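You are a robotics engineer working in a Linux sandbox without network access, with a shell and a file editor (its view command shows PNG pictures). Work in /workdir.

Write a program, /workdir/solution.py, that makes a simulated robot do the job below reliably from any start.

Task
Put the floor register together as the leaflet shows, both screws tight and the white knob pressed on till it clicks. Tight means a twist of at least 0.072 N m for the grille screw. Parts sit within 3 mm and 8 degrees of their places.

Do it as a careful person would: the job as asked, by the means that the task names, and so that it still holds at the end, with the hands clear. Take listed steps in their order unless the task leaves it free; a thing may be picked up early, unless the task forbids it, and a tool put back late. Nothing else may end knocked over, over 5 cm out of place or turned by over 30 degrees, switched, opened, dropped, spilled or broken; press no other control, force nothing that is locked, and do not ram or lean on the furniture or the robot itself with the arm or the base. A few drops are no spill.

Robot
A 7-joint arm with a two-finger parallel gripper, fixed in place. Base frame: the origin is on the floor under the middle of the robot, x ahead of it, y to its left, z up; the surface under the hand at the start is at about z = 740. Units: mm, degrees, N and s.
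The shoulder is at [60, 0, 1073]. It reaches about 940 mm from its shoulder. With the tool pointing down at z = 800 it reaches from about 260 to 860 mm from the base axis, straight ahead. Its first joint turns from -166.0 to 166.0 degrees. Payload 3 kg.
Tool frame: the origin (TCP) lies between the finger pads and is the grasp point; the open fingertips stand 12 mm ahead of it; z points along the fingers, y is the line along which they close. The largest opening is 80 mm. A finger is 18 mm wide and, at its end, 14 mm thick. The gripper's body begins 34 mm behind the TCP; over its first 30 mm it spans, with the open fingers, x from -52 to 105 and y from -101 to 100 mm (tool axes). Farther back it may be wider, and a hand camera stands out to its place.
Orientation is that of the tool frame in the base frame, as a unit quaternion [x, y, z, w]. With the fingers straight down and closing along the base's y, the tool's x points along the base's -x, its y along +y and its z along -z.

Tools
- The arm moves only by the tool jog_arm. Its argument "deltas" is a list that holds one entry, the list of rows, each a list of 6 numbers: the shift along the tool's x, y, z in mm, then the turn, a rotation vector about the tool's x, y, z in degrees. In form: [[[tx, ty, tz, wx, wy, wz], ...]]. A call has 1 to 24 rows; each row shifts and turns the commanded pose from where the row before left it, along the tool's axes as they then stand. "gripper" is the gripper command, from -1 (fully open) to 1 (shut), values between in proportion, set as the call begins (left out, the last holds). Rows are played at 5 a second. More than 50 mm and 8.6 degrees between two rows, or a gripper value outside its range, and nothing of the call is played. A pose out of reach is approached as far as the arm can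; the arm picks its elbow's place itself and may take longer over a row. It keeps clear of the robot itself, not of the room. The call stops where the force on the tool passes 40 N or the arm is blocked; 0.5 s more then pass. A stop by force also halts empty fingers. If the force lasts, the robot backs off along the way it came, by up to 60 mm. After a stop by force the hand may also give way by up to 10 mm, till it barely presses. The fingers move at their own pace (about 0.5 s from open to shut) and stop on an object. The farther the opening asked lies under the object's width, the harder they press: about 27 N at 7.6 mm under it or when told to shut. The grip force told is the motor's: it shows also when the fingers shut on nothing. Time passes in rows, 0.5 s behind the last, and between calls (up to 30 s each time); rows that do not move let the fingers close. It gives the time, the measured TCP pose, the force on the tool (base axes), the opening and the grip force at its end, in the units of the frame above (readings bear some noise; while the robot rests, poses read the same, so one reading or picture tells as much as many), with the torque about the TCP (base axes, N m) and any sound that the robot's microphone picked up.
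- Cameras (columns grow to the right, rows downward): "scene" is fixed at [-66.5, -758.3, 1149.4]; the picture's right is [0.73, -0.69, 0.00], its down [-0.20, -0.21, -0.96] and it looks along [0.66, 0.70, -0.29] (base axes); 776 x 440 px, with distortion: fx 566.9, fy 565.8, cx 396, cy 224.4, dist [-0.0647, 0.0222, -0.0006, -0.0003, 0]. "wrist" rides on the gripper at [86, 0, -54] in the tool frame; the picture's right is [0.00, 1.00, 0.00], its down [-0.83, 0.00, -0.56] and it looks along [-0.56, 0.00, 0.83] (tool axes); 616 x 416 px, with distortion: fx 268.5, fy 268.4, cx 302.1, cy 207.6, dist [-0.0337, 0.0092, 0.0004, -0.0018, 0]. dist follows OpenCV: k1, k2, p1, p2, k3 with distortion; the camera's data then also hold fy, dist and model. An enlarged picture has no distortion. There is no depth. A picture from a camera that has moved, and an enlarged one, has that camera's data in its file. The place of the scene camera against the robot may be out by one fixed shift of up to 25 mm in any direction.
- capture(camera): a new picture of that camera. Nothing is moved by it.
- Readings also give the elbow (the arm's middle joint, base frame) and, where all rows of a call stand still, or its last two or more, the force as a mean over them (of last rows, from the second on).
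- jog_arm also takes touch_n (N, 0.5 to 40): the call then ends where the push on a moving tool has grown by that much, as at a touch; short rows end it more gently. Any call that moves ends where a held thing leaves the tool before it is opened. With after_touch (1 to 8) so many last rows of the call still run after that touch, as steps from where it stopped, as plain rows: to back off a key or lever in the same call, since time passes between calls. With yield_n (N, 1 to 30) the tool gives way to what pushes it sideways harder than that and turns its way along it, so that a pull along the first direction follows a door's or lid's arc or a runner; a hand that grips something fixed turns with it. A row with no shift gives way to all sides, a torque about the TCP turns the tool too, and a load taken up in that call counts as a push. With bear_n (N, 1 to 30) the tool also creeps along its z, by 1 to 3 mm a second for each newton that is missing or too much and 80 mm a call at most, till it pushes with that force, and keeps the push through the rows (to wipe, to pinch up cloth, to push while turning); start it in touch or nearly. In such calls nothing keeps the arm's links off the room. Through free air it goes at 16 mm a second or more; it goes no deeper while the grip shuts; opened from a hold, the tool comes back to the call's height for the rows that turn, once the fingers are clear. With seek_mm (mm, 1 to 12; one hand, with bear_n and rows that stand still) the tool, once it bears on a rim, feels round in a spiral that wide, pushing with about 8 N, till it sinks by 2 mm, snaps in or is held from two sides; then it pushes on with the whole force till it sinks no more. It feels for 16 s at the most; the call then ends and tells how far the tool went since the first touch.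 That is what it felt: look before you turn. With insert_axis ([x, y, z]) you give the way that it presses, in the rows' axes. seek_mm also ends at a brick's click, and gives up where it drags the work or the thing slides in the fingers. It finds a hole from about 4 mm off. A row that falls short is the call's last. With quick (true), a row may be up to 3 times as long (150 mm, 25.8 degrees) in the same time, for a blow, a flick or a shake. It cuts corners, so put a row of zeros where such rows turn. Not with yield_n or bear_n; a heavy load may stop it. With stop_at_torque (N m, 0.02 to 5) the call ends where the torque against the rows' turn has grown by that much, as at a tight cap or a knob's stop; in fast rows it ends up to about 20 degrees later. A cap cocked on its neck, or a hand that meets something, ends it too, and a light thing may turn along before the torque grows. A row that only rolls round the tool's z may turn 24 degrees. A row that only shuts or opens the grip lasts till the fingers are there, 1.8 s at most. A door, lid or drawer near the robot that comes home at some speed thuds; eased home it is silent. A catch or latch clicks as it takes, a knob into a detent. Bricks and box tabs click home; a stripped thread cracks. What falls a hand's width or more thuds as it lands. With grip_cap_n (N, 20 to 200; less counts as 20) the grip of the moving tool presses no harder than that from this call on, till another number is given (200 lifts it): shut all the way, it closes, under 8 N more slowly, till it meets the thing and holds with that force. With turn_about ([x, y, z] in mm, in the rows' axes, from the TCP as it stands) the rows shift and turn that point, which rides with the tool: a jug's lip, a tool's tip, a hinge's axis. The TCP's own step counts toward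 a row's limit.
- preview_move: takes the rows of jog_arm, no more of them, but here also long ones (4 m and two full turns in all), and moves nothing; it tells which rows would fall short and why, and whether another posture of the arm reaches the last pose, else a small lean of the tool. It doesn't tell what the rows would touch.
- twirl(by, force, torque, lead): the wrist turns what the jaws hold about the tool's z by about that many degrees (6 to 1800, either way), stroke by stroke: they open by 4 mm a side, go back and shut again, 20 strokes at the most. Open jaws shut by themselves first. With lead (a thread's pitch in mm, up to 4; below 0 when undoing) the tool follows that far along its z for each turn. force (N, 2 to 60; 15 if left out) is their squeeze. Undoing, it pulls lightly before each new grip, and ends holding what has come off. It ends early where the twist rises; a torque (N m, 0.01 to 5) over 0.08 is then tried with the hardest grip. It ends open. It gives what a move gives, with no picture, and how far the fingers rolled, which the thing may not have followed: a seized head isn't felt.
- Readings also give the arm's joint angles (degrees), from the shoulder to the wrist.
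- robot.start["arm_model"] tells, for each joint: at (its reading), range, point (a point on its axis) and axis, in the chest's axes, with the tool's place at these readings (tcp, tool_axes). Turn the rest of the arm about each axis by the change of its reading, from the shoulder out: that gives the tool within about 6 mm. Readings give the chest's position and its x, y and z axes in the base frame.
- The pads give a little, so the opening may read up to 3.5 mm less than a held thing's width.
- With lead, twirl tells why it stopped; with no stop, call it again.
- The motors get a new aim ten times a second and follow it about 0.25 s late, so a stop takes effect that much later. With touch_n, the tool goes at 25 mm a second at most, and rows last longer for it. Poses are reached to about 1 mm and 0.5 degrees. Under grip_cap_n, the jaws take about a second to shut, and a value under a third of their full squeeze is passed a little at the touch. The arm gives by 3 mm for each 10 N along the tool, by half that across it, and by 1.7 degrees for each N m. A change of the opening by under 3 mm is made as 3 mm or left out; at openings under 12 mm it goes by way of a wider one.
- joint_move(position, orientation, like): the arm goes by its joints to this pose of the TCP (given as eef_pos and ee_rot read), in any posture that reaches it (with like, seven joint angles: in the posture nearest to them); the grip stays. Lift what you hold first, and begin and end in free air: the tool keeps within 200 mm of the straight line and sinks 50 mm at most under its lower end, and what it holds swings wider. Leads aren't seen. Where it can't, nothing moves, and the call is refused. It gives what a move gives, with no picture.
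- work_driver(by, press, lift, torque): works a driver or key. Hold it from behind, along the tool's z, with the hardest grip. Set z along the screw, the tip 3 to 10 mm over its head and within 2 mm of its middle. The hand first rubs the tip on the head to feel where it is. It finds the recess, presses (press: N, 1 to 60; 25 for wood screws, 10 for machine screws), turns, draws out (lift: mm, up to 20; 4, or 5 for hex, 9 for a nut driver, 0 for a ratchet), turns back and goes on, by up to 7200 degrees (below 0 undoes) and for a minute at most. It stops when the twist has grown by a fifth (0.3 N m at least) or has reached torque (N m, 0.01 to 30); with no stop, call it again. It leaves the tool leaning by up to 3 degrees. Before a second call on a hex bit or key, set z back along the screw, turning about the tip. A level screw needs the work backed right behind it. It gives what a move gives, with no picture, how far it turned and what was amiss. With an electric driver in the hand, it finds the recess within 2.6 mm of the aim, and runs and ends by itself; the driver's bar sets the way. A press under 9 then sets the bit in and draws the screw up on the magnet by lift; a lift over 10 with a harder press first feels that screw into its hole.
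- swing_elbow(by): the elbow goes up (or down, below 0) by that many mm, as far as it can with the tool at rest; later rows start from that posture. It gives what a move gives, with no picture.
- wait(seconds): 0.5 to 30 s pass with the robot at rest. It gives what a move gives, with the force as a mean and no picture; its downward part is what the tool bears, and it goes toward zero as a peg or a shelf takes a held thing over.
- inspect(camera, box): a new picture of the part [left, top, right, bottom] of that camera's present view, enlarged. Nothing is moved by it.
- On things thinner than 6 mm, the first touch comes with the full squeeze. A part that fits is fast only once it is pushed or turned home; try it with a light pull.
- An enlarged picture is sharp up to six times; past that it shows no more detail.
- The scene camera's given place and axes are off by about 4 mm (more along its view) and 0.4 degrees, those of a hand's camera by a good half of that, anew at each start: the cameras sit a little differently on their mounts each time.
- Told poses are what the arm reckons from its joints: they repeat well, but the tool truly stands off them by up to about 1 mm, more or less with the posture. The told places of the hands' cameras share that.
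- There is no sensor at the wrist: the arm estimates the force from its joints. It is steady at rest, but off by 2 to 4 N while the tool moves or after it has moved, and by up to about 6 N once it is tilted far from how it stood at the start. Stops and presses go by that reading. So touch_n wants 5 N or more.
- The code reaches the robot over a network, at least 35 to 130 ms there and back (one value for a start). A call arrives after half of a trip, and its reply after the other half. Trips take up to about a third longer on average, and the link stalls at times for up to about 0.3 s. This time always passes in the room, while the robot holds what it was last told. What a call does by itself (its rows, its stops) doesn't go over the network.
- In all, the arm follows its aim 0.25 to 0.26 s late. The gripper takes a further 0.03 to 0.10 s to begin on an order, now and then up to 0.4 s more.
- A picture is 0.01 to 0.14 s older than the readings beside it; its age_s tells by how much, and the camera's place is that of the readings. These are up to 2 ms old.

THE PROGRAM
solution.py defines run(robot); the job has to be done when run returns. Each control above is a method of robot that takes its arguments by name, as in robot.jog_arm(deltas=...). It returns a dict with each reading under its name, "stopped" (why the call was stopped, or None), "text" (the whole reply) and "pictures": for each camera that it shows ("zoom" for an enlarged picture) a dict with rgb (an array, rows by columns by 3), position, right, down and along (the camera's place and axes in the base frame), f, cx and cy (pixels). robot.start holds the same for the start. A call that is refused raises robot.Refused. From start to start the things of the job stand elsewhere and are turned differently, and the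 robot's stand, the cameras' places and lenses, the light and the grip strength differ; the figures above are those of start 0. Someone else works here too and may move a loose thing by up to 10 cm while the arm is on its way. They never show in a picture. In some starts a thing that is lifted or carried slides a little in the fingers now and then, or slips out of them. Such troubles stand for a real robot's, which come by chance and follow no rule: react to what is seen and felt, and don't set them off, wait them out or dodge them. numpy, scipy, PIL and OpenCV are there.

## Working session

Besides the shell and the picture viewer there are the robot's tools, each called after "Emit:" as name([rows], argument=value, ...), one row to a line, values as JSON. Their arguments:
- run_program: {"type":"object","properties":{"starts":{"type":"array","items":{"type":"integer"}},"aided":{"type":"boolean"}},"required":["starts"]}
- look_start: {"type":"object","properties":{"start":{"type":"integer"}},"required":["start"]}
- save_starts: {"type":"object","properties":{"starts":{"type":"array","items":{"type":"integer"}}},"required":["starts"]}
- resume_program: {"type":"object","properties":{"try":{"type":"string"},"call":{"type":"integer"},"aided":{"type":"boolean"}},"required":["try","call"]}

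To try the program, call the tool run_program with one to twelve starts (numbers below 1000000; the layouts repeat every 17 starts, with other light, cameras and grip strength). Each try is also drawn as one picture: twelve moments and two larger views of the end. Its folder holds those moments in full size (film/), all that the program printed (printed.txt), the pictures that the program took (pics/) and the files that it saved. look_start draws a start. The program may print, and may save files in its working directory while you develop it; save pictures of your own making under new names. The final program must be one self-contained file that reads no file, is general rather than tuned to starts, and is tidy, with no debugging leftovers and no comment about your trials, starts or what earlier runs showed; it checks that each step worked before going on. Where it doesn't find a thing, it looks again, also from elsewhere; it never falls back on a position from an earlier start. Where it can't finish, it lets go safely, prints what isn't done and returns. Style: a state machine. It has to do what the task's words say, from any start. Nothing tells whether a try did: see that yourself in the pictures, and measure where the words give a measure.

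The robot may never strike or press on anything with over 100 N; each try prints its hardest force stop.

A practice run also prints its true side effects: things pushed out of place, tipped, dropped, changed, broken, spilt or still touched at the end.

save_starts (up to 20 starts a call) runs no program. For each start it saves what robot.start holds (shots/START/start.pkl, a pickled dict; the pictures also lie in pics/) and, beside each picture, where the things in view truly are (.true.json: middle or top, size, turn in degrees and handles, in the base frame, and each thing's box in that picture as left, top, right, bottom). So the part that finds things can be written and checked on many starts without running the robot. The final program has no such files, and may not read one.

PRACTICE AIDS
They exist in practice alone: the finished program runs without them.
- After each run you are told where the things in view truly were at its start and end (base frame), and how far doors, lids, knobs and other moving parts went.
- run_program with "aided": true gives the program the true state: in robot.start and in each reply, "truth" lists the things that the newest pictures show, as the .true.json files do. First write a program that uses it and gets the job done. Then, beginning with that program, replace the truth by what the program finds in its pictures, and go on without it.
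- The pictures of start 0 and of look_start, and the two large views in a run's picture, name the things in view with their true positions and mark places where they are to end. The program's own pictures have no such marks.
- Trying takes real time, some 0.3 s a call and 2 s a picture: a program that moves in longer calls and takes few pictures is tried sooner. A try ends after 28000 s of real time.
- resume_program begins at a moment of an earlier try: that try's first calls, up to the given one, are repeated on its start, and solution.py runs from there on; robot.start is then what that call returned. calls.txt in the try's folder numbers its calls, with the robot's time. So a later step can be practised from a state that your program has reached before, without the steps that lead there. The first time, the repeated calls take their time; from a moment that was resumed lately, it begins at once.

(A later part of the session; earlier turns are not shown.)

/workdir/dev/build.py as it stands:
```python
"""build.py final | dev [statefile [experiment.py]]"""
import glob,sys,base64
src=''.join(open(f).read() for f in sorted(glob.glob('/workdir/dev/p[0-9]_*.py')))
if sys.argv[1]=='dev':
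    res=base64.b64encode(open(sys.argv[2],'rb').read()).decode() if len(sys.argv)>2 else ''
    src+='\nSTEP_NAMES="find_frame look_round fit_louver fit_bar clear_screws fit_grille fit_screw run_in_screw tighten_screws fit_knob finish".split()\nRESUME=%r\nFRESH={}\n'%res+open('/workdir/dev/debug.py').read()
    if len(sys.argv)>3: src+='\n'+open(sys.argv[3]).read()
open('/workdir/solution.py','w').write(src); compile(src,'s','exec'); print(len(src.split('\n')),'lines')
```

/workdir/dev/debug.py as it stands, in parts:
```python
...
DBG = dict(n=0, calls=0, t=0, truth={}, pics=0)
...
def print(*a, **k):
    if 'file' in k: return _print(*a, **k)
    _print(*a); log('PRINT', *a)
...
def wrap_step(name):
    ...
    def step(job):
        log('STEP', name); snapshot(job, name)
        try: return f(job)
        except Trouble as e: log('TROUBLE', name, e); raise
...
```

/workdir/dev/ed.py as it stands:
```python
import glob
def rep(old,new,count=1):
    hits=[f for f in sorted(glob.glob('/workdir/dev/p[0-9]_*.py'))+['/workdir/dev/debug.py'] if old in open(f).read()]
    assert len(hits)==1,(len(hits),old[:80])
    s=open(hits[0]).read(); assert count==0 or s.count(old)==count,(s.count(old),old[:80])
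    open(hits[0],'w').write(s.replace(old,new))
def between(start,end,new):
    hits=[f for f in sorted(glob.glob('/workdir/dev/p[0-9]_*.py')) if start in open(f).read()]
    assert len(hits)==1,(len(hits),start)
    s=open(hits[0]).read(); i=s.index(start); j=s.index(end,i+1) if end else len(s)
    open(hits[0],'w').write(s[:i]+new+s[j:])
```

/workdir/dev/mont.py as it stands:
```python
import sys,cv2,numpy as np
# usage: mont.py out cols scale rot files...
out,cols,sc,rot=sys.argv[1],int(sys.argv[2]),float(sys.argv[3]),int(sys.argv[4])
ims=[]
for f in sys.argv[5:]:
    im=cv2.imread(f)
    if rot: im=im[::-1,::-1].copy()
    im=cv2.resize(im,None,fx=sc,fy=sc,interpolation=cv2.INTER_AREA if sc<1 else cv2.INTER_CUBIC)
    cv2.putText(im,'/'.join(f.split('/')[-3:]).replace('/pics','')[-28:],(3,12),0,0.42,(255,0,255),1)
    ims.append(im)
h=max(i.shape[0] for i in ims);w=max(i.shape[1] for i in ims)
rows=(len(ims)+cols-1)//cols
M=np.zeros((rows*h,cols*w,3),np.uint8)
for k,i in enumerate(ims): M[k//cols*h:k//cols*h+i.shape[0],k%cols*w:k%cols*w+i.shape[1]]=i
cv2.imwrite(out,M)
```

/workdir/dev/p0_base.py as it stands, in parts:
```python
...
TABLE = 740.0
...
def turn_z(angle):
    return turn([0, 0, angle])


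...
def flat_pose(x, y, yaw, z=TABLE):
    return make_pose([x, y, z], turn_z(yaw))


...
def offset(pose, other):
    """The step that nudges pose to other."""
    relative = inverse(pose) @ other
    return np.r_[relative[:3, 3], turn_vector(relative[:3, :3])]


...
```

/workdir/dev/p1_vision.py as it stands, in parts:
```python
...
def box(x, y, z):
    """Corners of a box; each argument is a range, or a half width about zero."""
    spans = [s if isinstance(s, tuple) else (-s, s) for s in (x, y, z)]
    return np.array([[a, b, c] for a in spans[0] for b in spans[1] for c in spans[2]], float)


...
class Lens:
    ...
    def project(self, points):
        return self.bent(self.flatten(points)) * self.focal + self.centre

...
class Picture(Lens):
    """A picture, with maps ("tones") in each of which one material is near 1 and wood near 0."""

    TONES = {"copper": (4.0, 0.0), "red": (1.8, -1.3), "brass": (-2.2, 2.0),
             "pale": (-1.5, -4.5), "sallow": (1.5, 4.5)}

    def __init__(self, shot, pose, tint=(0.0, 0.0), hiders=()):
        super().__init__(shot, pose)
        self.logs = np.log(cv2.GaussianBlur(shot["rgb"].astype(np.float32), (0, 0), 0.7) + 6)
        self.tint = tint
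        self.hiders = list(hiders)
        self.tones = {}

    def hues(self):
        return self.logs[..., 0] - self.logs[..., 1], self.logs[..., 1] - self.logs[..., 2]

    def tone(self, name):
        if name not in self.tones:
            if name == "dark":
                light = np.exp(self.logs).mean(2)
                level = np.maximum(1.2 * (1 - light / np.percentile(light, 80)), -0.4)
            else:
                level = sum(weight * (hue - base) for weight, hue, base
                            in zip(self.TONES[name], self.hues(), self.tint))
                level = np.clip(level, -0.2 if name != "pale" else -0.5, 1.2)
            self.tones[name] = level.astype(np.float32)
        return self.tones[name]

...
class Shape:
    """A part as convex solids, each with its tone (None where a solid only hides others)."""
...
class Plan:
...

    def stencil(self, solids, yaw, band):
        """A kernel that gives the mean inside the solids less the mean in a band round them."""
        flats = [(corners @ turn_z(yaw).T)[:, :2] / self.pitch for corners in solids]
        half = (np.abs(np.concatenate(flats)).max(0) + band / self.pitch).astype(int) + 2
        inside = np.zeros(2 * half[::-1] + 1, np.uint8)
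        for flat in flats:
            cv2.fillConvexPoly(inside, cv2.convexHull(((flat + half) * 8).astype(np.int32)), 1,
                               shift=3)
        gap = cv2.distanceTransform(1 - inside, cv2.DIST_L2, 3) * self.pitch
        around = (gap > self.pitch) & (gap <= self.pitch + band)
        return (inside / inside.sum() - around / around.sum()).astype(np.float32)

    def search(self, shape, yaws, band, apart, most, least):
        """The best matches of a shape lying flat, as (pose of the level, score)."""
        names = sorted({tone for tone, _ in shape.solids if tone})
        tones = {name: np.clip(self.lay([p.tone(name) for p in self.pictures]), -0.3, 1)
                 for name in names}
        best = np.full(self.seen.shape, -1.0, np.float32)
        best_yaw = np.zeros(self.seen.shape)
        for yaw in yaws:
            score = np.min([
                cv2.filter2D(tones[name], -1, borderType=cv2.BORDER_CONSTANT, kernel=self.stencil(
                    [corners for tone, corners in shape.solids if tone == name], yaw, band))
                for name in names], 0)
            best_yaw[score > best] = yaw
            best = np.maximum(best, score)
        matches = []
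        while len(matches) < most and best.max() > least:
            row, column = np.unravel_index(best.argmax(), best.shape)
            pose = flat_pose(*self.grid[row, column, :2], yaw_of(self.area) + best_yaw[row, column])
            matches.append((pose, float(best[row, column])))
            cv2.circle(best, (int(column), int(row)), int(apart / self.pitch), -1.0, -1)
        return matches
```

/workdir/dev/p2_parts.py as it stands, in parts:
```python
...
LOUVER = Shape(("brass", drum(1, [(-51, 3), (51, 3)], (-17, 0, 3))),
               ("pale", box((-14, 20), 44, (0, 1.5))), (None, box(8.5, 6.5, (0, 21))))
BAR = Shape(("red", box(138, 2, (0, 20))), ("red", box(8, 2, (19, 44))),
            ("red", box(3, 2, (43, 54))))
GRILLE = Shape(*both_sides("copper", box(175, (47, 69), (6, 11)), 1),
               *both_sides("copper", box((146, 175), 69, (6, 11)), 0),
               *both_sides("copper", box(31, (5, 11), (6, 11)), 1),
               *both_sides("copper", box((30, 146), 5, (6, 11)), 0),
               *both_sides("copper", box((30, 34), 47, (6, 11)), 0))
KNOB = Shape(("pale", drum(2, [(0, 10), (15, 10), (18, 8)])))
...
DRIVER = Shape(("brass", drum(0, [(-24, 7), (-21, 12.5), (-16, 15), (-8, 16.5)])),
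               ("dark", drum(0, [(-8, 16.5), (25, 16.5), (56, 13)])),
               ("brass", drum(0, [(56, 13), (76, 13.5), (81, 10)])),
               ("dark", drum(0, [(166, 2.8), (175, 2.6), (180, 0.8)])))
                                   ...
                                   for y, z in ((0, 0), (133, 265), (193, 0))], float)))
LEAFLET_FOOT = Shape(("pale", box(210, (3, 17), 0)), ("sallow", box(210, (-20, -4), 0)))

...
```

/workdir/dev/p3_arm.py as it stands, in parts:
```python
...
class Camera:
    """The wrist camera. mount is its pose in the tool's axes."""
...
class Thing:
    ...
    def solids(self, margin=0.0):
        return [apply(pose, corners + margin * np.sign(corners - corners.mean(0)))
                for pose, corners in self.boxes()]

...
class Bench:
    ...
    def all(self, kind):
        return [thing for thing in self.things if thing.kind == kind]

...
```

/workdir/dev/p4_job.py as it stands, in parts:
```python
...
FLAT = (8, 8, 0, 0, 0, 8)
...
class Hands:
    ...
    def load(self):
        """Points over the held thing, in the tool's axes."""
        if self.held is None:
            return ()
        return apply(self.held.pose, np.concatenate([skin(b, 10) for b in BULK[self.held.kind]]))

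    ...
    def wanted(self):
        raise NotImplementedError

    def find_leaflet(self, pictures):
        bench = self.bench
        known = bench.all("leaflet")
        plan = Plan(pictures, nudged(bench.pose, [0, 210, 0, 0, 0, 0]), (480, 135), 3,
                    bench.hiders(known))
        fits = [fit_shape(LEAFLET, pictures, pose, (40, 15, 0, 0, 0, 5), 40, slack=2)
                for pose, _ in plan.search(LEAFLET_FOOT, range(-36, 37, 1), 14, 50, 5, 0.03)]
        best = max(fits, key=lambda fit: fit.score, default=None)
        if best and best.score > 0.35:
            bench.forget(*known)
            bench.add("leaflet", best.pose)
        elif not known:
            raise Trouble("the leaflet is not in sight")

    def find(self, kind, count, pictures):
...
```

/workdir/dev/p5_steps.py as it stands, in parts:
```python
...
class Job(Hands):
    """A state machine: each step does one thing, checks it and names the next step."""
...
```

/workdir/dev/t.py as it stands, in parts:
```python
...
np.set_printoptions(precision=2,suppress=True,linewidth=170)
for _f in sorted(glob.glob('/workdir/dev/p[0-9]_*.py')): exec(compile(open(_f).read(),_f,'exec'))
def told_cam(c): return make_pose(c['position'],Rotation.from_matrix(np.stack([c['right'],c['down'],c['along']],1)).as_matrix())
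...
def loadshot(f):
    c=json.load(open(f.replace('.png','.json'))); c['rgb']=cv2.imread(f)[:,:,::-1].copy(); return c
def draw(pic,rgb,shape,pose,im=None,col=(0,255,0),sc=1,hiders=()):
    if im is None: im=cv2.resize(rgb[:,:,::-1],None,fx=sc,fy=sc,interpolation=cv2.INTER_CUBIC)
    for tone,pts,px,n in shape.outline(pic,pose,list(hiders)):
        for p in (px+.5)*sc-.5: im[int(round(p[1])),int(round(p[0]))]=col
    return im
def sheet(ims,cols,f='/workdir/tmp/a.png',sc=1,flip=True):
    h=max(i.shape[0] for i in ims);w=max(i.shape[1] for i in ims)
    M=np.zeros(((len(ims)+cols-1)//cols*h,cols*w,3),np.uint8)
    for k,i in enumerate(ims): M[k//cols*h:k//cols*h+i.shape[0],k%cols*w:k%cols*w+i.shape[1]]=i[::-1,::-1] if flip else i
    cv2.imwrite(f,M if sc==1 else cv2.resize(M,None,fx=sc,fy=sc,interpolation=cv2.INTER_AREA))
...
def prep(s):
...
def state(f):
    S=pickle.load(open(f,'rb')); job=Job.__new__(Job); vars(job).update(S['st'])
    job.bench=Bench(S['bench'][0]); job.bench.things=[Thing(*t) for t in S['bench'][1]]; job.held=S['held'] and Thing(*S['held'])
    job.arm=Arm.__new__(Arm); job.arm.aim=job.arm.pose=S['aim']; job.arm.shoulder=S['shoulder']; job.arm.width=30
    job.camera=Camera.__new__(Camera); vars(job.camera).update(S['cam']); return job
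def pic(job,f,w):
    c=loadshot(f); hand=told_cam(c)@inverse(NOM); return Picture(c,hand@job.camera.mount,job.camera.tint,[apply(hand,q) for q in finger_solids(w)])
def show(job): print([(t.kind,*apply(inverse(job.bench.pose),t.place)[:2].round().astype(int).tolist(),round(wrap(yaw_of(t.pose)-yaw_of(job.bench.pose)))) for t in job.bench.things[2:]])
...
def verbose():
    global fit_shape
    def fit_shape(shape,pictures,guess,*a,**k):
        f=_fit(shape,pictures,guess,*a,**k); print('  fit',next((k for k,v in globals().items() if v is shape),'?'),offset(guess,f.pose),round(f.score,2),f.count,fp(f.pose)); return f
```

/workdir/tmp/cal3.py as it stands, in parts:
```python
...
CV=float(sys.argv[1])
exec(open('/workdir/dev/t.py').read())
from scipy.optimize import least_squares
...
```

View /workdir/tmp/a.png

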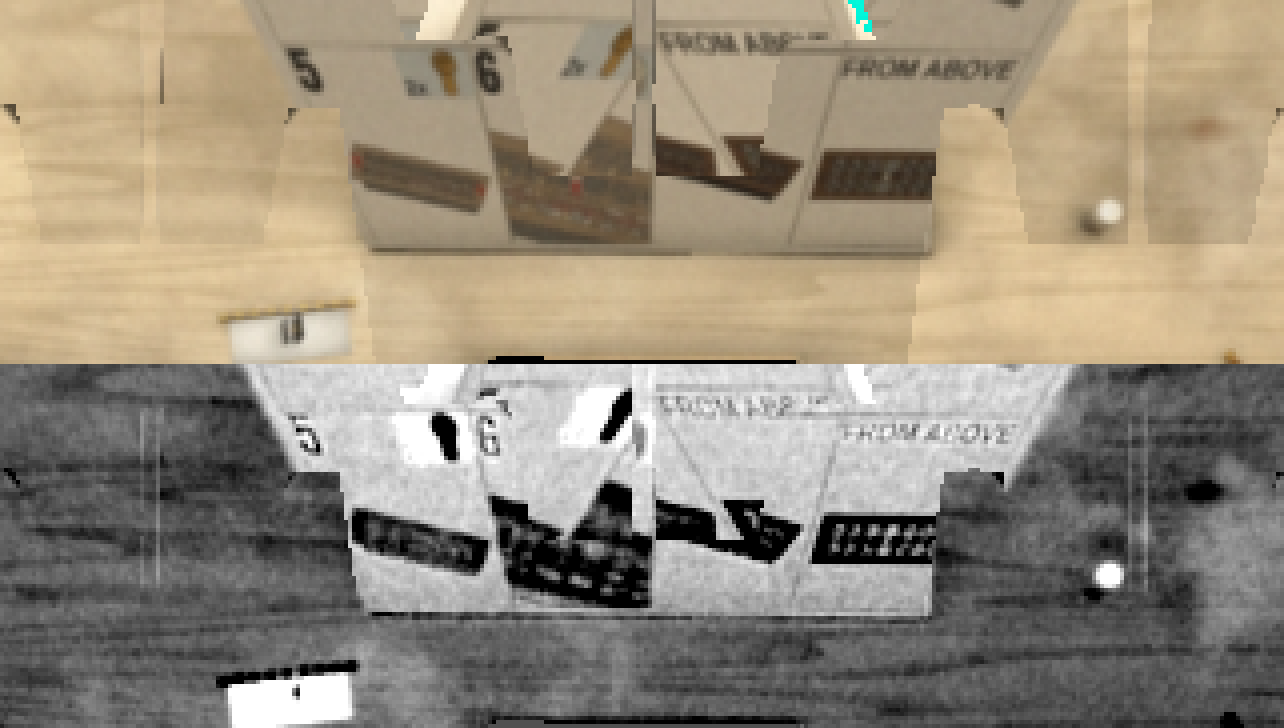

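```bash
cd /workdir && cat > tmp/e.py <<'E'
import sys; sys.path.insert(0,'/workdir/dev')
from ed import *
rep('''    TONES = {"copper": (4.0, 0.0), "red": (1.8, -1.3), "brass": (-2.2, 2.0),
             "pale": (-1.5, -4.5), "sallow": (1.5, 4.5)}
''','''    # Weights of the red-to-green and green-to-blue hues, and the lowest level.
    TONES = {"copper": (4.0, 0.0, -0.2), "red": (1.8, -1.3, -0.2), "brass": (-2.2, 2.0, -0.2),
             "pale": (-1.5, -4.5, -0.5), "paper": (-3.0, -9.0, 0.0), "sallow": (1.5, 4.5, -0.2)}
''')
rep('''                level = sum(weight * (hue - base) for weight, hue, base
                            in zip(self.TONES[name], self.hues(), self.tint))
                level = np.clip(level, -0.2 if name != "pale" else -0.5, 1.2)
''','''                *weights, lowest = self.TONES[name]
                level = np.clip(sum(weight * (hue - base) for weight, hue, base
                                    in zip(weights, self.hues(), self.tint)), lowest, 1.2)
''')
between('''    def stencil(self, solids, yaw, band):''','''    def search(''','''    def stencil(self, solids, yaw, band):
        """A kernel: the mean inside the solids less that in a band (a width or a solid) by them."""
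        sided = not np.isscalar(band)
        flats = [(corners @ turn_z(yaw).T)[:, :2] / self.pitch for corners in solids + [band] * sided]
        half = (np.abs(np.concatenate(flats)).max(0) + (0 if sided else band / self.pitch)).astype(int) + 2
        masks = np.zeros((len(flats), *(2 * half[::-1] + 1)), np.uint8)
        for mask, flat in zip(masks, flats):
            cv2.fillConvexPoly(mask, cv2.convexHull(((flat + half) * 8).astype(np.int32)), 1, shift=3)
        inside = masks[:len(solids)].max(0)
        gap = cv2.distanceTransform(1 - inside, cv2.DIST_L2, 3) * self.pitch
        around = masks[-1] if sided else (gap > self.pitch) & (gap <= self.pitch + band)
        return (inside / inside.sum() - around / around.sum()).astype(np.float32)

''')
rep('''LEAFLET_FOOT = Shape(("pale", box(210, (3, 17), 0)), ("sallow", box(210, (-20, -4), 0)))''','''LEAFLET_FOOT = Shape(("paper", box(210, (3, 15), 0)))''')
rep('''                for pose, _ in plan.search(LEAFLET_FOOT, range(-36, 37, 1), 14, 50, 5, 0.03)]''','''                for pose, _ in plan.search(LEAFLET_FOOT, range(-36, 37), box(210, (-45, -4), 0),
                                           50, 4, 0.1)]''')
E
python3 tmp/e.py; cat > tmp/l.py <<'E'
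exec(open('/workdir/dev/t.py').read())
job=state('runs/021_start1/state13.pkl'); P=[pic(job,f,4) for f in sorted(glob.glob('runs/021_start1/pics/*wrist.png'))[-3:]]
verbose(); t=time.time()
job.find_leaflet(P); print(time.time()-t)
for kind,count in job.wanted().items():
    t=time.time(); job.find(kind,count,P); print(kind,time.time()-t)
show(job)
E
python3 tmp/l.py
```

```text
  fit LEAFLET [-29.34  -4.54   0.     0.     0.     1.66] 0.25 280 [785.77  80.64 740.   -89.34]
  fit LEAFLET [-33.52 -15.85   0.     0.     0.    -4.73] 0.29 298 [781.22   5.88 740.   -91.73]
  fit LEAFLET [18.54 -8.81  0.    0.    0.    3.53] 0.26 280 [786.03  81.18 740.   -89.46]
  fit LEAFLET [66.65 -9.32  0.    0.    0.    3.54] 0.25 280 [786.    81.16 740.   -89.46]Traceback (most recent call last):
  File "/workdir/tmp/l.py", line 4, in <module>
    job.find_leaflet(P); print(time.time()-t)
    ~~~~~~~~~~~~~~~~^^^
  File "/workdir/dev/p4_job.py", line 135, in find_leaflet
    raise Trouble("the leaflet is not in sight")
Trouble: the leaflet is not in sight
```

```bash
cd /workdir && cat > tmp/e.py <<'E'
import sys; sys.path.insert(0,'/workdir/dev')
from ed import *
rep('''            cv2.circle(best, (int(column), int(row)), int(apart / self.pitch), -1.0, -1)
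''','''            cv2.ellipse(best, (int(column), int(row)), (np.ones(2) * apart / self.pitch).astype(int),
                        best_yaw[row, column], 0, 360, -1.0, -1)
''')
rep('''                                           50, 4, 0.1)]''','''                                           (400, 35), 5, 0.1)]''')
E
python3 tmp/e.py; python3 tmp/l.py
```

```text
  fit LEAFLET [-29.34  -4.54   0.     0.     0.     1.66] 0.25 280 [785.77  80.64 740.   -89.34]
  fit LEAFLET [-12.07 -30.72   0.     0.     0.    -2.83] 0.25 431 [590.66 269.2  740.   -90.83]
  fit LEAFLET [ 0.91 -0.52  0.    0.    0.    0.43] 0.82 355 [702.27  44.32 740.   -90.56]
  fit LEAFLET [-11.91   2.5    0.     0.     0.    -2.48] 0.2 338 [ 762.48  124.99  740.   -108.48]
  fit LEAFLET [19.47 -7.91  0.    0.    0.   -1.23] 0.14 368 [664.19 132.36 740.   -76.22]
0.33820199966430664
  fit GRILLE [ 1.01 -0.49  0.    0.    0.    0.42] 0.8 1249 [356.34  73.17 740.   -87.57]
grille 1.165494680404663
  fit BAR [-0.69  0.16  0.    0.    0.    0.85] 0.92 205 [ 566.64 -326.47  745.     88.86]
  fit BAR [-0.21 -0.42  0.    0.    0.   -0.87] 0.56 163 [ 564.42 -467.58  745.    -90.87]
  fit BAR [-0.27  0.44  0.    0.    0.    0.21] 0.72 151 [ 570.37 -184.04  745.     88.21]
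tie bar 0.947127103805542
  fit DRIVER [-8.23  2.47  0.    0.    0.   -4.77] 0.46 84 [ 327.52 -266.3   755.5    93.23]
driver 1.5834331512451172
  fit LOUVER [ 0.16 -0.02  0.    0.    0.   -2.24] 0.93 94 [390.92 536.15 740.   -14.24]
  fit LOUVER [0.45 3.09 0.   0.   0.   1.22] 0.8 127 [403.87 431.75 740.   -88.78]
  fit LOUVER [-0.03  2.84  0.    0.    0.   -1.95] 0.71 128 [401.63 294.23 740.   -91.94]
  fit LOUVER [ 1.    2.35  0.    0.    0.   -0.62] 0.68 125 [407.12 361.2  740.   -90.61]
  fit LOUVER [ 0.65  0.44  0.    0.    0.   -0.18] 0.9 103 [563.5  535.95 740.   -54.18]
  fit LOUVER [-2.76 -2.6   0.    0.    0.    3.4 ] 0.43 63 [403.33 584.58 740.   -14.59]
  fit LOUVER [ 1.62 -0.23  0.    0.    0.   -1.99] 0.39 123 [450.55 292.58 740.   -91.98]
  fit LOUVER [1.88 2.49 0.   0.   0.   1.92] 0.32 109 [351.27 430.31 740.   -88.07]
  fit LOUVER [0.76 1.75 0.   0.   0.   0.05] 0.29 110 [354.53 361.44 740.   -89.94]
  fit LOUVER [-2.    8.09  0.    0.    0.   -1.63] 0.43 110 [380.49 494.53 740.   -13.62]
  fit LOUVER [0.95 0.41 0.   0.   0.   1.31] 0.73 112 [ 639.88  315.71  740.   -172.69]
  fit LOUVER [ 0.17  2.61  0.    0.    0.   -2.1 ] 0.29 109 [349.39 296.02 740.   -92.09]
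  fit LOUVER [ 1.25  0.12  0.    0.    0.   -0.55] 0.73 118 [525.54 324.09 740.   179.45]
  fit LOUVER [ 3.26 -0.93  0.    0.    0.   -4.74] 0.33 123 [452.19 432.86 740.   -88.74]
  fit LOUVER [ 1.48 -7.89  0.    0.    0.   -0.84] 0.37 124 [448.89 360.72 740.   -90.83]
louver 1.948667287826538
  fit KNOB [-3.28 -1.9   0.    0.    0.    0.88] 0.47 17 [ 724.93 -286.5   740.    -89.12]
knob 0.12083601951599121
  fit BLOCK [-0.07  1.24  0.    0.    0.    0.21] 0.5 119 [ 492.06 -239.72  740.    -89.78]
  fit BLOCK [-0.26  6.44  0.    0.    0.    0.06] 0.13 54 [ 547.27 -399.53  740.    -89.93]
  fit BLOCK [ 0.21 -1.78  0.    0.    0.    1.26] 0.04 67 [ 587.05 -326.    740.    -88.73]
block 0.5056672096252441
[('leaflet', 7, 158, -1), ('grille', -22, -187, 2), ('tie bar', 378, 23, 179), ('driver', 317, -216, -177), ('louver', -485, -153, 76), ('louver', -381, -140, 1), ('louver', -243, -142, -2), ('louver', -310, -137, -1), ('louver', -485, 20, 36), ('louver', -264, 96, -83), ('louver', -273, -18, -91), ('knob', 338, 181, 1), ('block', 291, -52, 0)]
```

```bash
cd /workdir && cat > dev/p9_run.py <<'E'

    def work(self, step):
        while step:
            step = step()


def run(robot):
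    job = Job(robot)
    job.work(job.find_frame)
E
python3 dev/build.py dev
```

```text
1251 lines
```

Emit:
run_program(starts=[1])

```text
start 1: the program ran to its end; ended at 64 s after 37 calls; force stops 0; side effects: none; picture: runs/022_start1/film.png
truly, at the start (base frame, mm): louver middle [400.0, 294.0, 750.0], turned -92.0 degrees; louver middle [406.0, 361.0, 750.0], turned -91.0 degrees; louver middle [402.0, 431.0, 750.0], turned -89.0 degrees; louver middle [390.0, 535.0, 750.0], turned -15.0 degrees; louver middle [563.0, 535.0, 750.0], turned -54.0 degrees; louver middle [639.0, 315.0, 750.0], turned -173.0 degrees; louver middle [524.0, 323.0, 750.0], turned 179.0 degrees; tie bar middle [565.0, -329.0, 772.0], turned -91.0 degrees; floor grille middle [354.0, 72.0, 745.0], turned -88.0 degrees; grille screw middle [464.0, -22.0, 743.0], turned -169.0 degrees; grille screw middle [616.0, -395.0, 743.0], turned -72.0 degrees; slide knob middle [724.0, -288.0, 749.0], turned 21.0 degrees; register frame middle [545.0, 50.0, 768.0], turned -90.0 degrees
truly, at the end (base frame, mm): louver middle [400.0, 294.0, 750.0], turned -92.0 degrees; louver middle [406.0, 361.0, 750.0], turned -91.0 degrees; louver middle [402.0, 431.0, 750.0], turned -89.0 degrees; louver middle [390.0, 535.0, 750.0], turned -15.0 degrees; louver middle [563.0, 535.0, 750.0], turned -54.0 degrees; louver middle [639.0, 315.0, 750.0], turned -173.0 degrees; louver middle [524.0, 323.0, 750.0], turned 179.0 degrees; tie bar middle [565.0, -329.0, 772.0], turned -91.0 degrees; floor grille middle [354.0, 72.0, 745.0], turned -88.0 degrees; grille screw middle [464.0, -22.0, 743.0], turned -169.0 degrees; grille screw middle [616.0, -395.0, 743.0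], turned -72.0 degrees; slide knob middle [724.0, -288.0, 749.0], turned 21.0 degrees; register frame middle [545.0, 50.0, 768.0], turned -90.0 degrees
Traceback (most recent call last):
  File "solution.py", line 1247, in run
    else: _run(robot)
          ~~~~^^^^^^^
  File "solution.py", line 1148, in run
    job.work(job.find_frame)
    ~~~~~~~~^^^^^^^^^^^^^^^^
  File "solution.py", line 1143, in work
    step = step()
  File "solution.py", line 1226, in step
    try: return f(job)
                ~^^^^^
  File "solution.py", line 1049, in fit_louver
    self.refit(louver, LOUVER, [self.close_up(LOUVER, louver.pose, 12)])
    ~~~~~~~~~~^^^^^^^^^^^^^^^^^^^^^^^^^^^^^^^^^^^^^^^^^^^^^^^^^^^^^^^^^^
  File "solution.py", line 893, in refit
    raise Trouble(f"the {thing.kind} is not where it was")
<run_path>.Trouble: the louver is not where it was

calls 37 pics 12 sim 64s real 49s cpu 15s
```

```bash
cd /workdir && grep -v "find d\|find_leaflet" runs/022_start1/log.txt | head -30; ls runs/022_start1; python3 dev/mont.py tmp/a.png 2 1 0 runs/022_start1/fit*LOUVER.jpg
```

```text
[0 0s] STEP find_frame
[4 5s]   fit#1 FRAME find_frame d [ 0.02 -1.25  0.    0.    0.    0.07] score 0.92 n 102 at [544.25  51.02 740.  ] 90.1
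[7 8s]   fit#2 ? calibrate d [-0.39  1.3  -1.37  0.    0.   -0.11] score 0.79 n 114 at [-0.39  1.3  -1.37] -0.1
[10 11s]   fit#3 FRAME measure_frame d [-0.51  0.14  0.    0.    0.   -0.05] score 0.74 n 443 at [544.39  51.53 740.  ] -90.0
[10 11s] STEP look_round
[19 24s] SURVEY False [('leaflet', 7, 156, -1), ('grille', -22, -190, 2), ('tie bar', 381, 20, 179), ('louver', -485, -155, 76), ('louver', -381, -143, 1), ('louver', -243, -144, -2), ('louver', -485, 17, 36), ('louver', -310, -139, -1), ('louver', -238, -21, -90), ('louver', -265, 93, -83), ('knob', 337, 178, 0), ('block', 291, -54, 0)]
[34 50s] SURVEY True [('leaflet', 7, 155, -1), ('grille', -22, -191, 2), ('tie bar', 379, 20, 179), ('louver', -483, -156, 75), ('louver', -310, -140, -1), ('louver', -380, -143, 1), ('louver', -243, -145, -3), ('louver', -484, 17, 36), ('louver', -273, -21, -91), ('louver', -441, -167, 76), ('block', 290, -55, 0)]
[34 50s] STEP fit_louver
[37 64s]   fit#65 LOUVER refit d [0.81 0.15 0.   0.   0.   0.32] score 0.51 n 472 at [404.89 360.53 740.  ] -90.9
[37 64s] TROUBLE fit_louver the louver is not where it was
[37 64s] Traceback (most recent call last):
  File "solution.py", line 1247, in run
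    else: _run(robot)
          ~~~~^^^^^^^
  File "solution.py", line 1148, in run
    job.work(job.find_frame)
    ~~~~~~~~^^^^^^^^^^^^^^^^
  File "solution.py", line 1143, in work
    step = step()
  File "solution.py", line 1226, in step
    try: return f(job)
                ~^^^^^
  File "solution.py", line 1049, in fit_louver
    self.refit(louver, LOUVER, [self.close_up(LOUVER, louver.pose, 12)])
    ~~~~~~~~~~^^^^^^^^^^^^^^^^^^^^^^^^^^^^^^^^^^^^^^^^^^^^^^^^^^^^^^^^^^
  File "solution.py", line 893, in refit
    raise Trouble(f"the {thing.kind} is not where it was")
<run_path>.Trouble: the louver is not where it was

calls.txt
film
film.png
fit001_FRAME.jpg
fit002_?.jpg
fit003_FRAME.jpg
fit065_LOUVER.jpg
log.txt
pics
printed.txt
solution.py
state0.pkl
state10.pkl
state34.pkl
```

View /workdir/tmp/a.png

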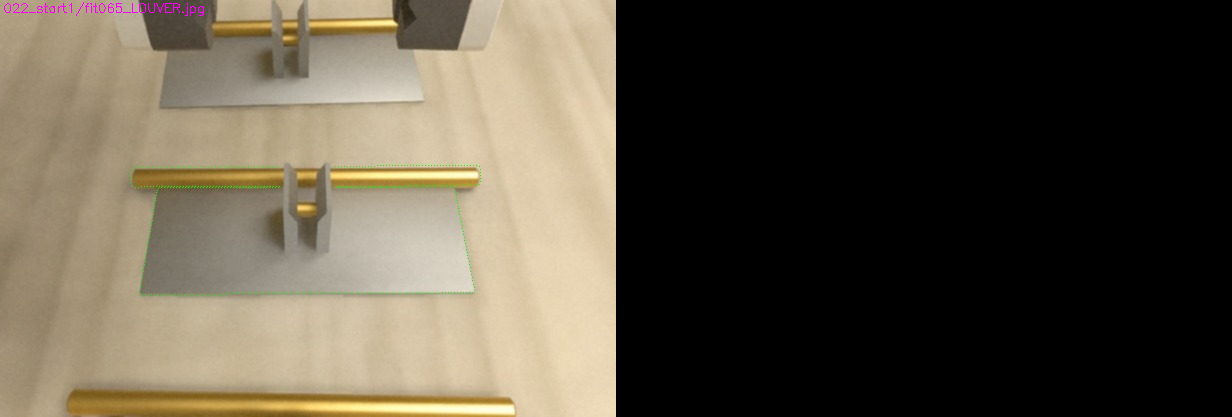

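```bash
cd /workdir && cat runs/022_start1/calls.txt | head -12; ls runs/022_start1/pics | grep png; cat >> dev/debug.py <<'E'
_take = Camera.take
TAKES = []
def take(s, *a, **k):
    p = _take(s, *a, **k)
    TAKES.append(dict(call=DBG['calls'], pose=p.pose, tint=p.tint, hiders=p.hiders, hand=s.arm.pose, width=s.arm.width, mount=s.mount, who=sys._getframe(1).f_code.co_name, step=DBG.get('step')))
    pickle.dump(TAKES, open('takes.pkl', 'wb')); return p
Camera.take = take
E
sed -i "s/log('STEP', name); snapshot(job, name)/log('STEP', name); DBG['step'] = name; snapshot(job, name)/" dev/debug.py
cat >> dev/t.py <<'E'
def takes(run):
    run=glob.glob(f'/workdir/runs/{run:03d}_*')[0] if isinstance(run,int) else run
    T=pickle.load(open(run+'/takes.pkl','rb')); out=[]
    files=[f for f in sorted(glob.glob(run+'/pics/*.png'),key=lambda f:int(os.path.basename(f).split('_')[0])) if 'scene' not in f and not os.path.basename(f).startswith('000')]
    for t,f in zip(T,files[-len(T):]):
        c=loadshot(f); p=Picture(c,t['pose'],t['tint'],t['hiders']); p.rgb=c['rgb']; p.file=f
        for k in ('call','hand','width','mount','who','step'): setattr(p,k,t[k])
        out.append(p)
    return out
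def truth(start):
    seen={}
    for f in glob.glob(f'/workdir/shots/{start%17}/pics/*.true.json'):
        j=json.load(open(f)); j=j if isinstance(j,list) else j.get('things',j)
        for t in j: seen[(t['name'],tuple(np.round(t.get('centre',t.get('top')))))]=t
    return list(seen.values())
def tone_im(p,name): return np.dstack([np.clip(p.tone(name)*160+60,0,255).astype(np.uint8)]*3)
E
python3 -c "
exec(open('/workdir/dev/t.py').read())
for t in truth(1): print(t)
"
```

```text
1 1.4 s jog_arm
2 3.7 s jog_arm
3 4.8 s wait
4 4.8 s capture
5 7.3 s jog_arm
6 8.4 s wait
7 8.4 s inspect
8 9.6 s jog_arm
9 10.7 s wait
10 10.7 s inspect
11 14.5 s jog_arm
12 15.6 s wait
000_scene.png
000_wrist.png
004_wrist.png
008_zoom.png
011_zoom.png
015_wrist.png
019_wrist.png
022_wrist.png
026_wrist.png
029_wrist.png
033_wrist.png
037_wrist.png
040_wrist.png
044_zoom.pngTraceback (most recent call last):
  File "<string>", line 2, in <module>
    exec(open('/workdir/dev/t.py').read())
    ~~~~^^^^^^^^^^^^^^^^^^^^^^^^^^^^^^^^^^
  File "<string>", line 5, in <module>
  File "/workdir/dev/p9_run.py", line 2
    def work(self, step):
IndentationError: unexpected indent
```

```bash
cd /workdir && python3 - <<'E'
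s=open('dev/t.py').read()
s=s.replace("for _f in sorted(glob.glob('/workdir/dev/p[0-9]_*.py')): exec(compile(open(_f).read(),_f,'exec'))","open('/workdir/tmp/all.py','w').write(''.join(open(_f).read() for _f in sorted(glob.glob('/workdir/dev/p[0-9]_*.py')))); exec(compile(open('/workdir/tmp/all.py').read(),'/workdir/tmp/all.py','exec'))")
open('dev/t.py','w').write(s)
E
python3 -c "
exec(open('/workdir/dev/t.py').read())
for t in truth(1): print(t['name'],t.get('centre'),t.get('size'),t.get('yaw'))
"; python3 dev/mont.py tmp/a.png 3 1 1 runs/022_start1/pics/0{15,19,22,26,29,33,37,40}_wrist.png
```

```text
louver [400.0, 294.0, 750.0] [40.0, 102.0, 21.0] -92.0
louver [406.0, 361.0, 750.0] [40.0, 102.0, 21.0] -91.0
louver [402.0, 431.0, 750.0] [40.0, 102.0, 21.0] -89.0
louver [390.0, 535.0, 750.0] [40.0, 102.0, 21.0] -15.0
louver [563.0, 535.0, 750.0] [40.0, 102.0, 21.0] -54.0
louver [639.0, 315.0, 750.0] [40.0, 102.0, 21.0] -173.0
louver [524.0, 323.0, 750.0] [40.0, 102.0, 21.0] 179.0
tie bar [565.0, -329.0, 772.0] [276.0, 4.0, 54.0] -91.0
floor grille [354.0, 72.0, 745.0] [350.0, 138.0, 11.0] -88.0
grille screw [464.0, -22.0, 743.0] [9.0, 9.0, 20.0] -169.0
grille screw [616.0, -395.0, 743.0] [9.0, 9.0, 20.0] -72.0
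slide knob [724.0, -288.0, 749.0] [20.0, 20.0, 18.0] 21.0
register frame [545.0, 50.0, 768.0] [346.0, 110.0, 56.0] -90.0
```

View /workdir/tmp/a.png

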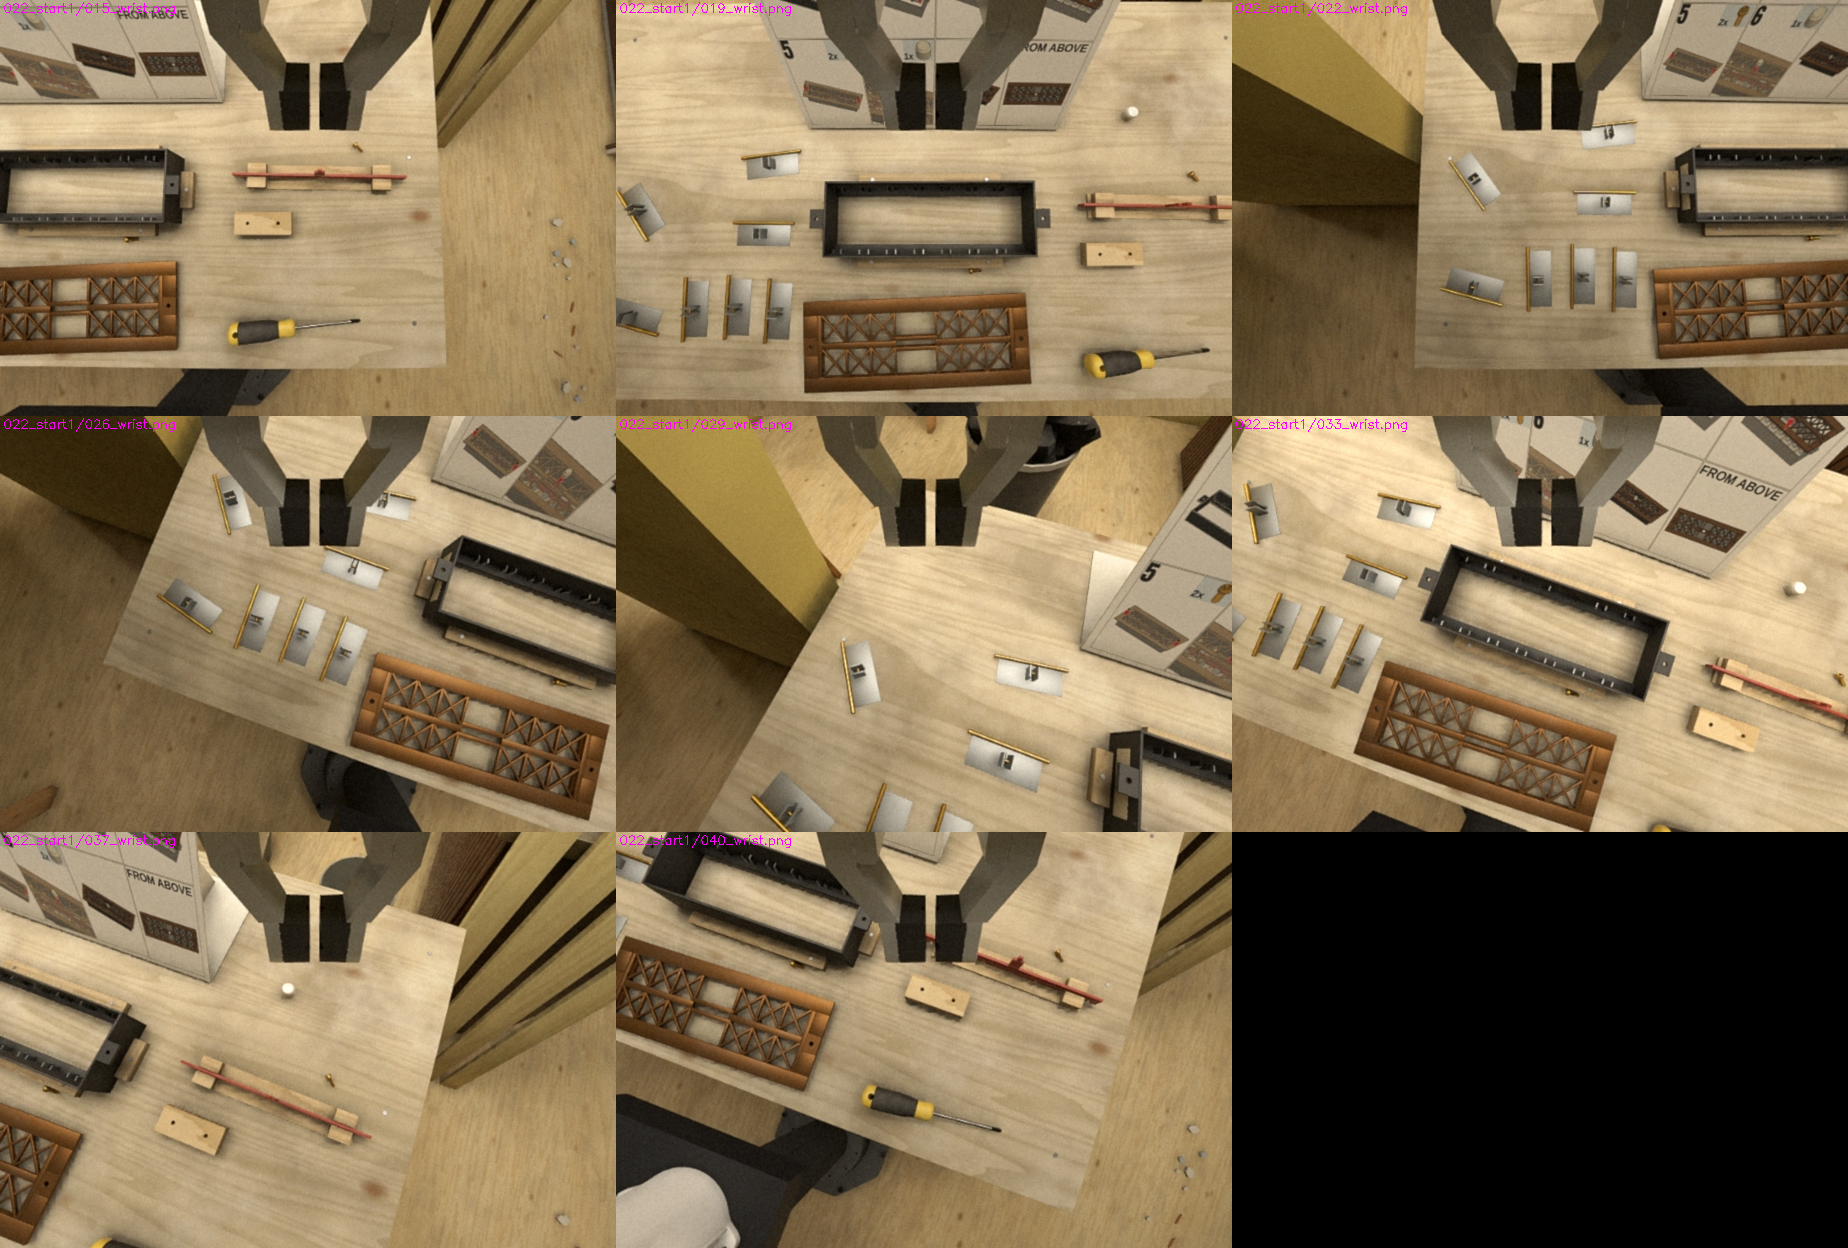

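```bash
cd /workdir && cat > tmp/l.py <<'E'
exec(open('/workdir/dev/t.py').read())
d=prep(1); ims=[]
print([(l['tag'],l['shot']['rgb'].shape) for l in d['log']][-8:]); print([t['name'] for t in d['truth']])
for tag,shape,lift,yo in (('louver',LOUVER,0,0),('tie bar',BAR,5,0),('slide knob',KNOB,0,0),('cross screwdriver',DRIVER,15.5,0),('grille',GRILLE,0,0)):
    for l in d['tag'](tag)[:1]:
        p=l['pic']; name='floor grille' if tag=='grille' else tag
        if tag=='cross screwdriver': g=flat_pose(327,-262,-87,TABLE+15.5)
        else:
            T=min(d['T'](name),key=lambda t:np.linalg.norm(p.project(np.array(t['centre']))-[308,208])); g=flat_pose(*T['centre'][:2],T['yaw'],TABLE+lift)
        f=fit_shape(shape,[p],g,FLAT,8); print(tag,offset(g,f.pose),f.score,f.count)
        ims.append(draw(p,l['shot']['rgb'],shape,f.pose)); 
        ims.append(draw(p,tone_im(p,shape.solids[0][0]),shape,f.pose)); 
        ims.append(draw(p,tone_im(p,'pale' if tag=='louver' else 'dark'),shape,f.pose)); 
sheet(ims,3)
E
python3 tmp/l.py
```

```text
[('screw', (417, 616, 3)), ('screw', (417, 616, 3)), ('screw', (417, 616, 3)), ('tie bar', (417, 616, 3)), ('slide knob', (417, 616, 3)), ('cross screwdriver', (417, 616, 3)), ('louver', (417, 616, 3)), ('louver', (417, 616, 3))]
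['louver', 'louver', 'louver', 'louver', 'louver', 'louver', 'louver', 'tie bar', 'floor grille', 'grille screw', 'grille screw', 'slide knob', 'register frame', 'leaflet', 'screw block', 'slotted block', 'cross screwdriver']
louver [ 0.2  -0.6   0.    0.    0.   -0.41] 0.7690582959641256 446
tie bar [-0.11 -1.68  0.    0.    0.   -0.22] 0.46518105849582175 359
slide knob [-0.94  1.26  0.    0.    0.    4.6 ] 0.5754189944134078 179
cross screwdriver [ 1.13 -4.47  0.    0.    0.   11.99] 0.05583756345177665 197
grille [-1.11 -0.68  0.    0.    0.    0.25] 0.6750841750841751 1188
```

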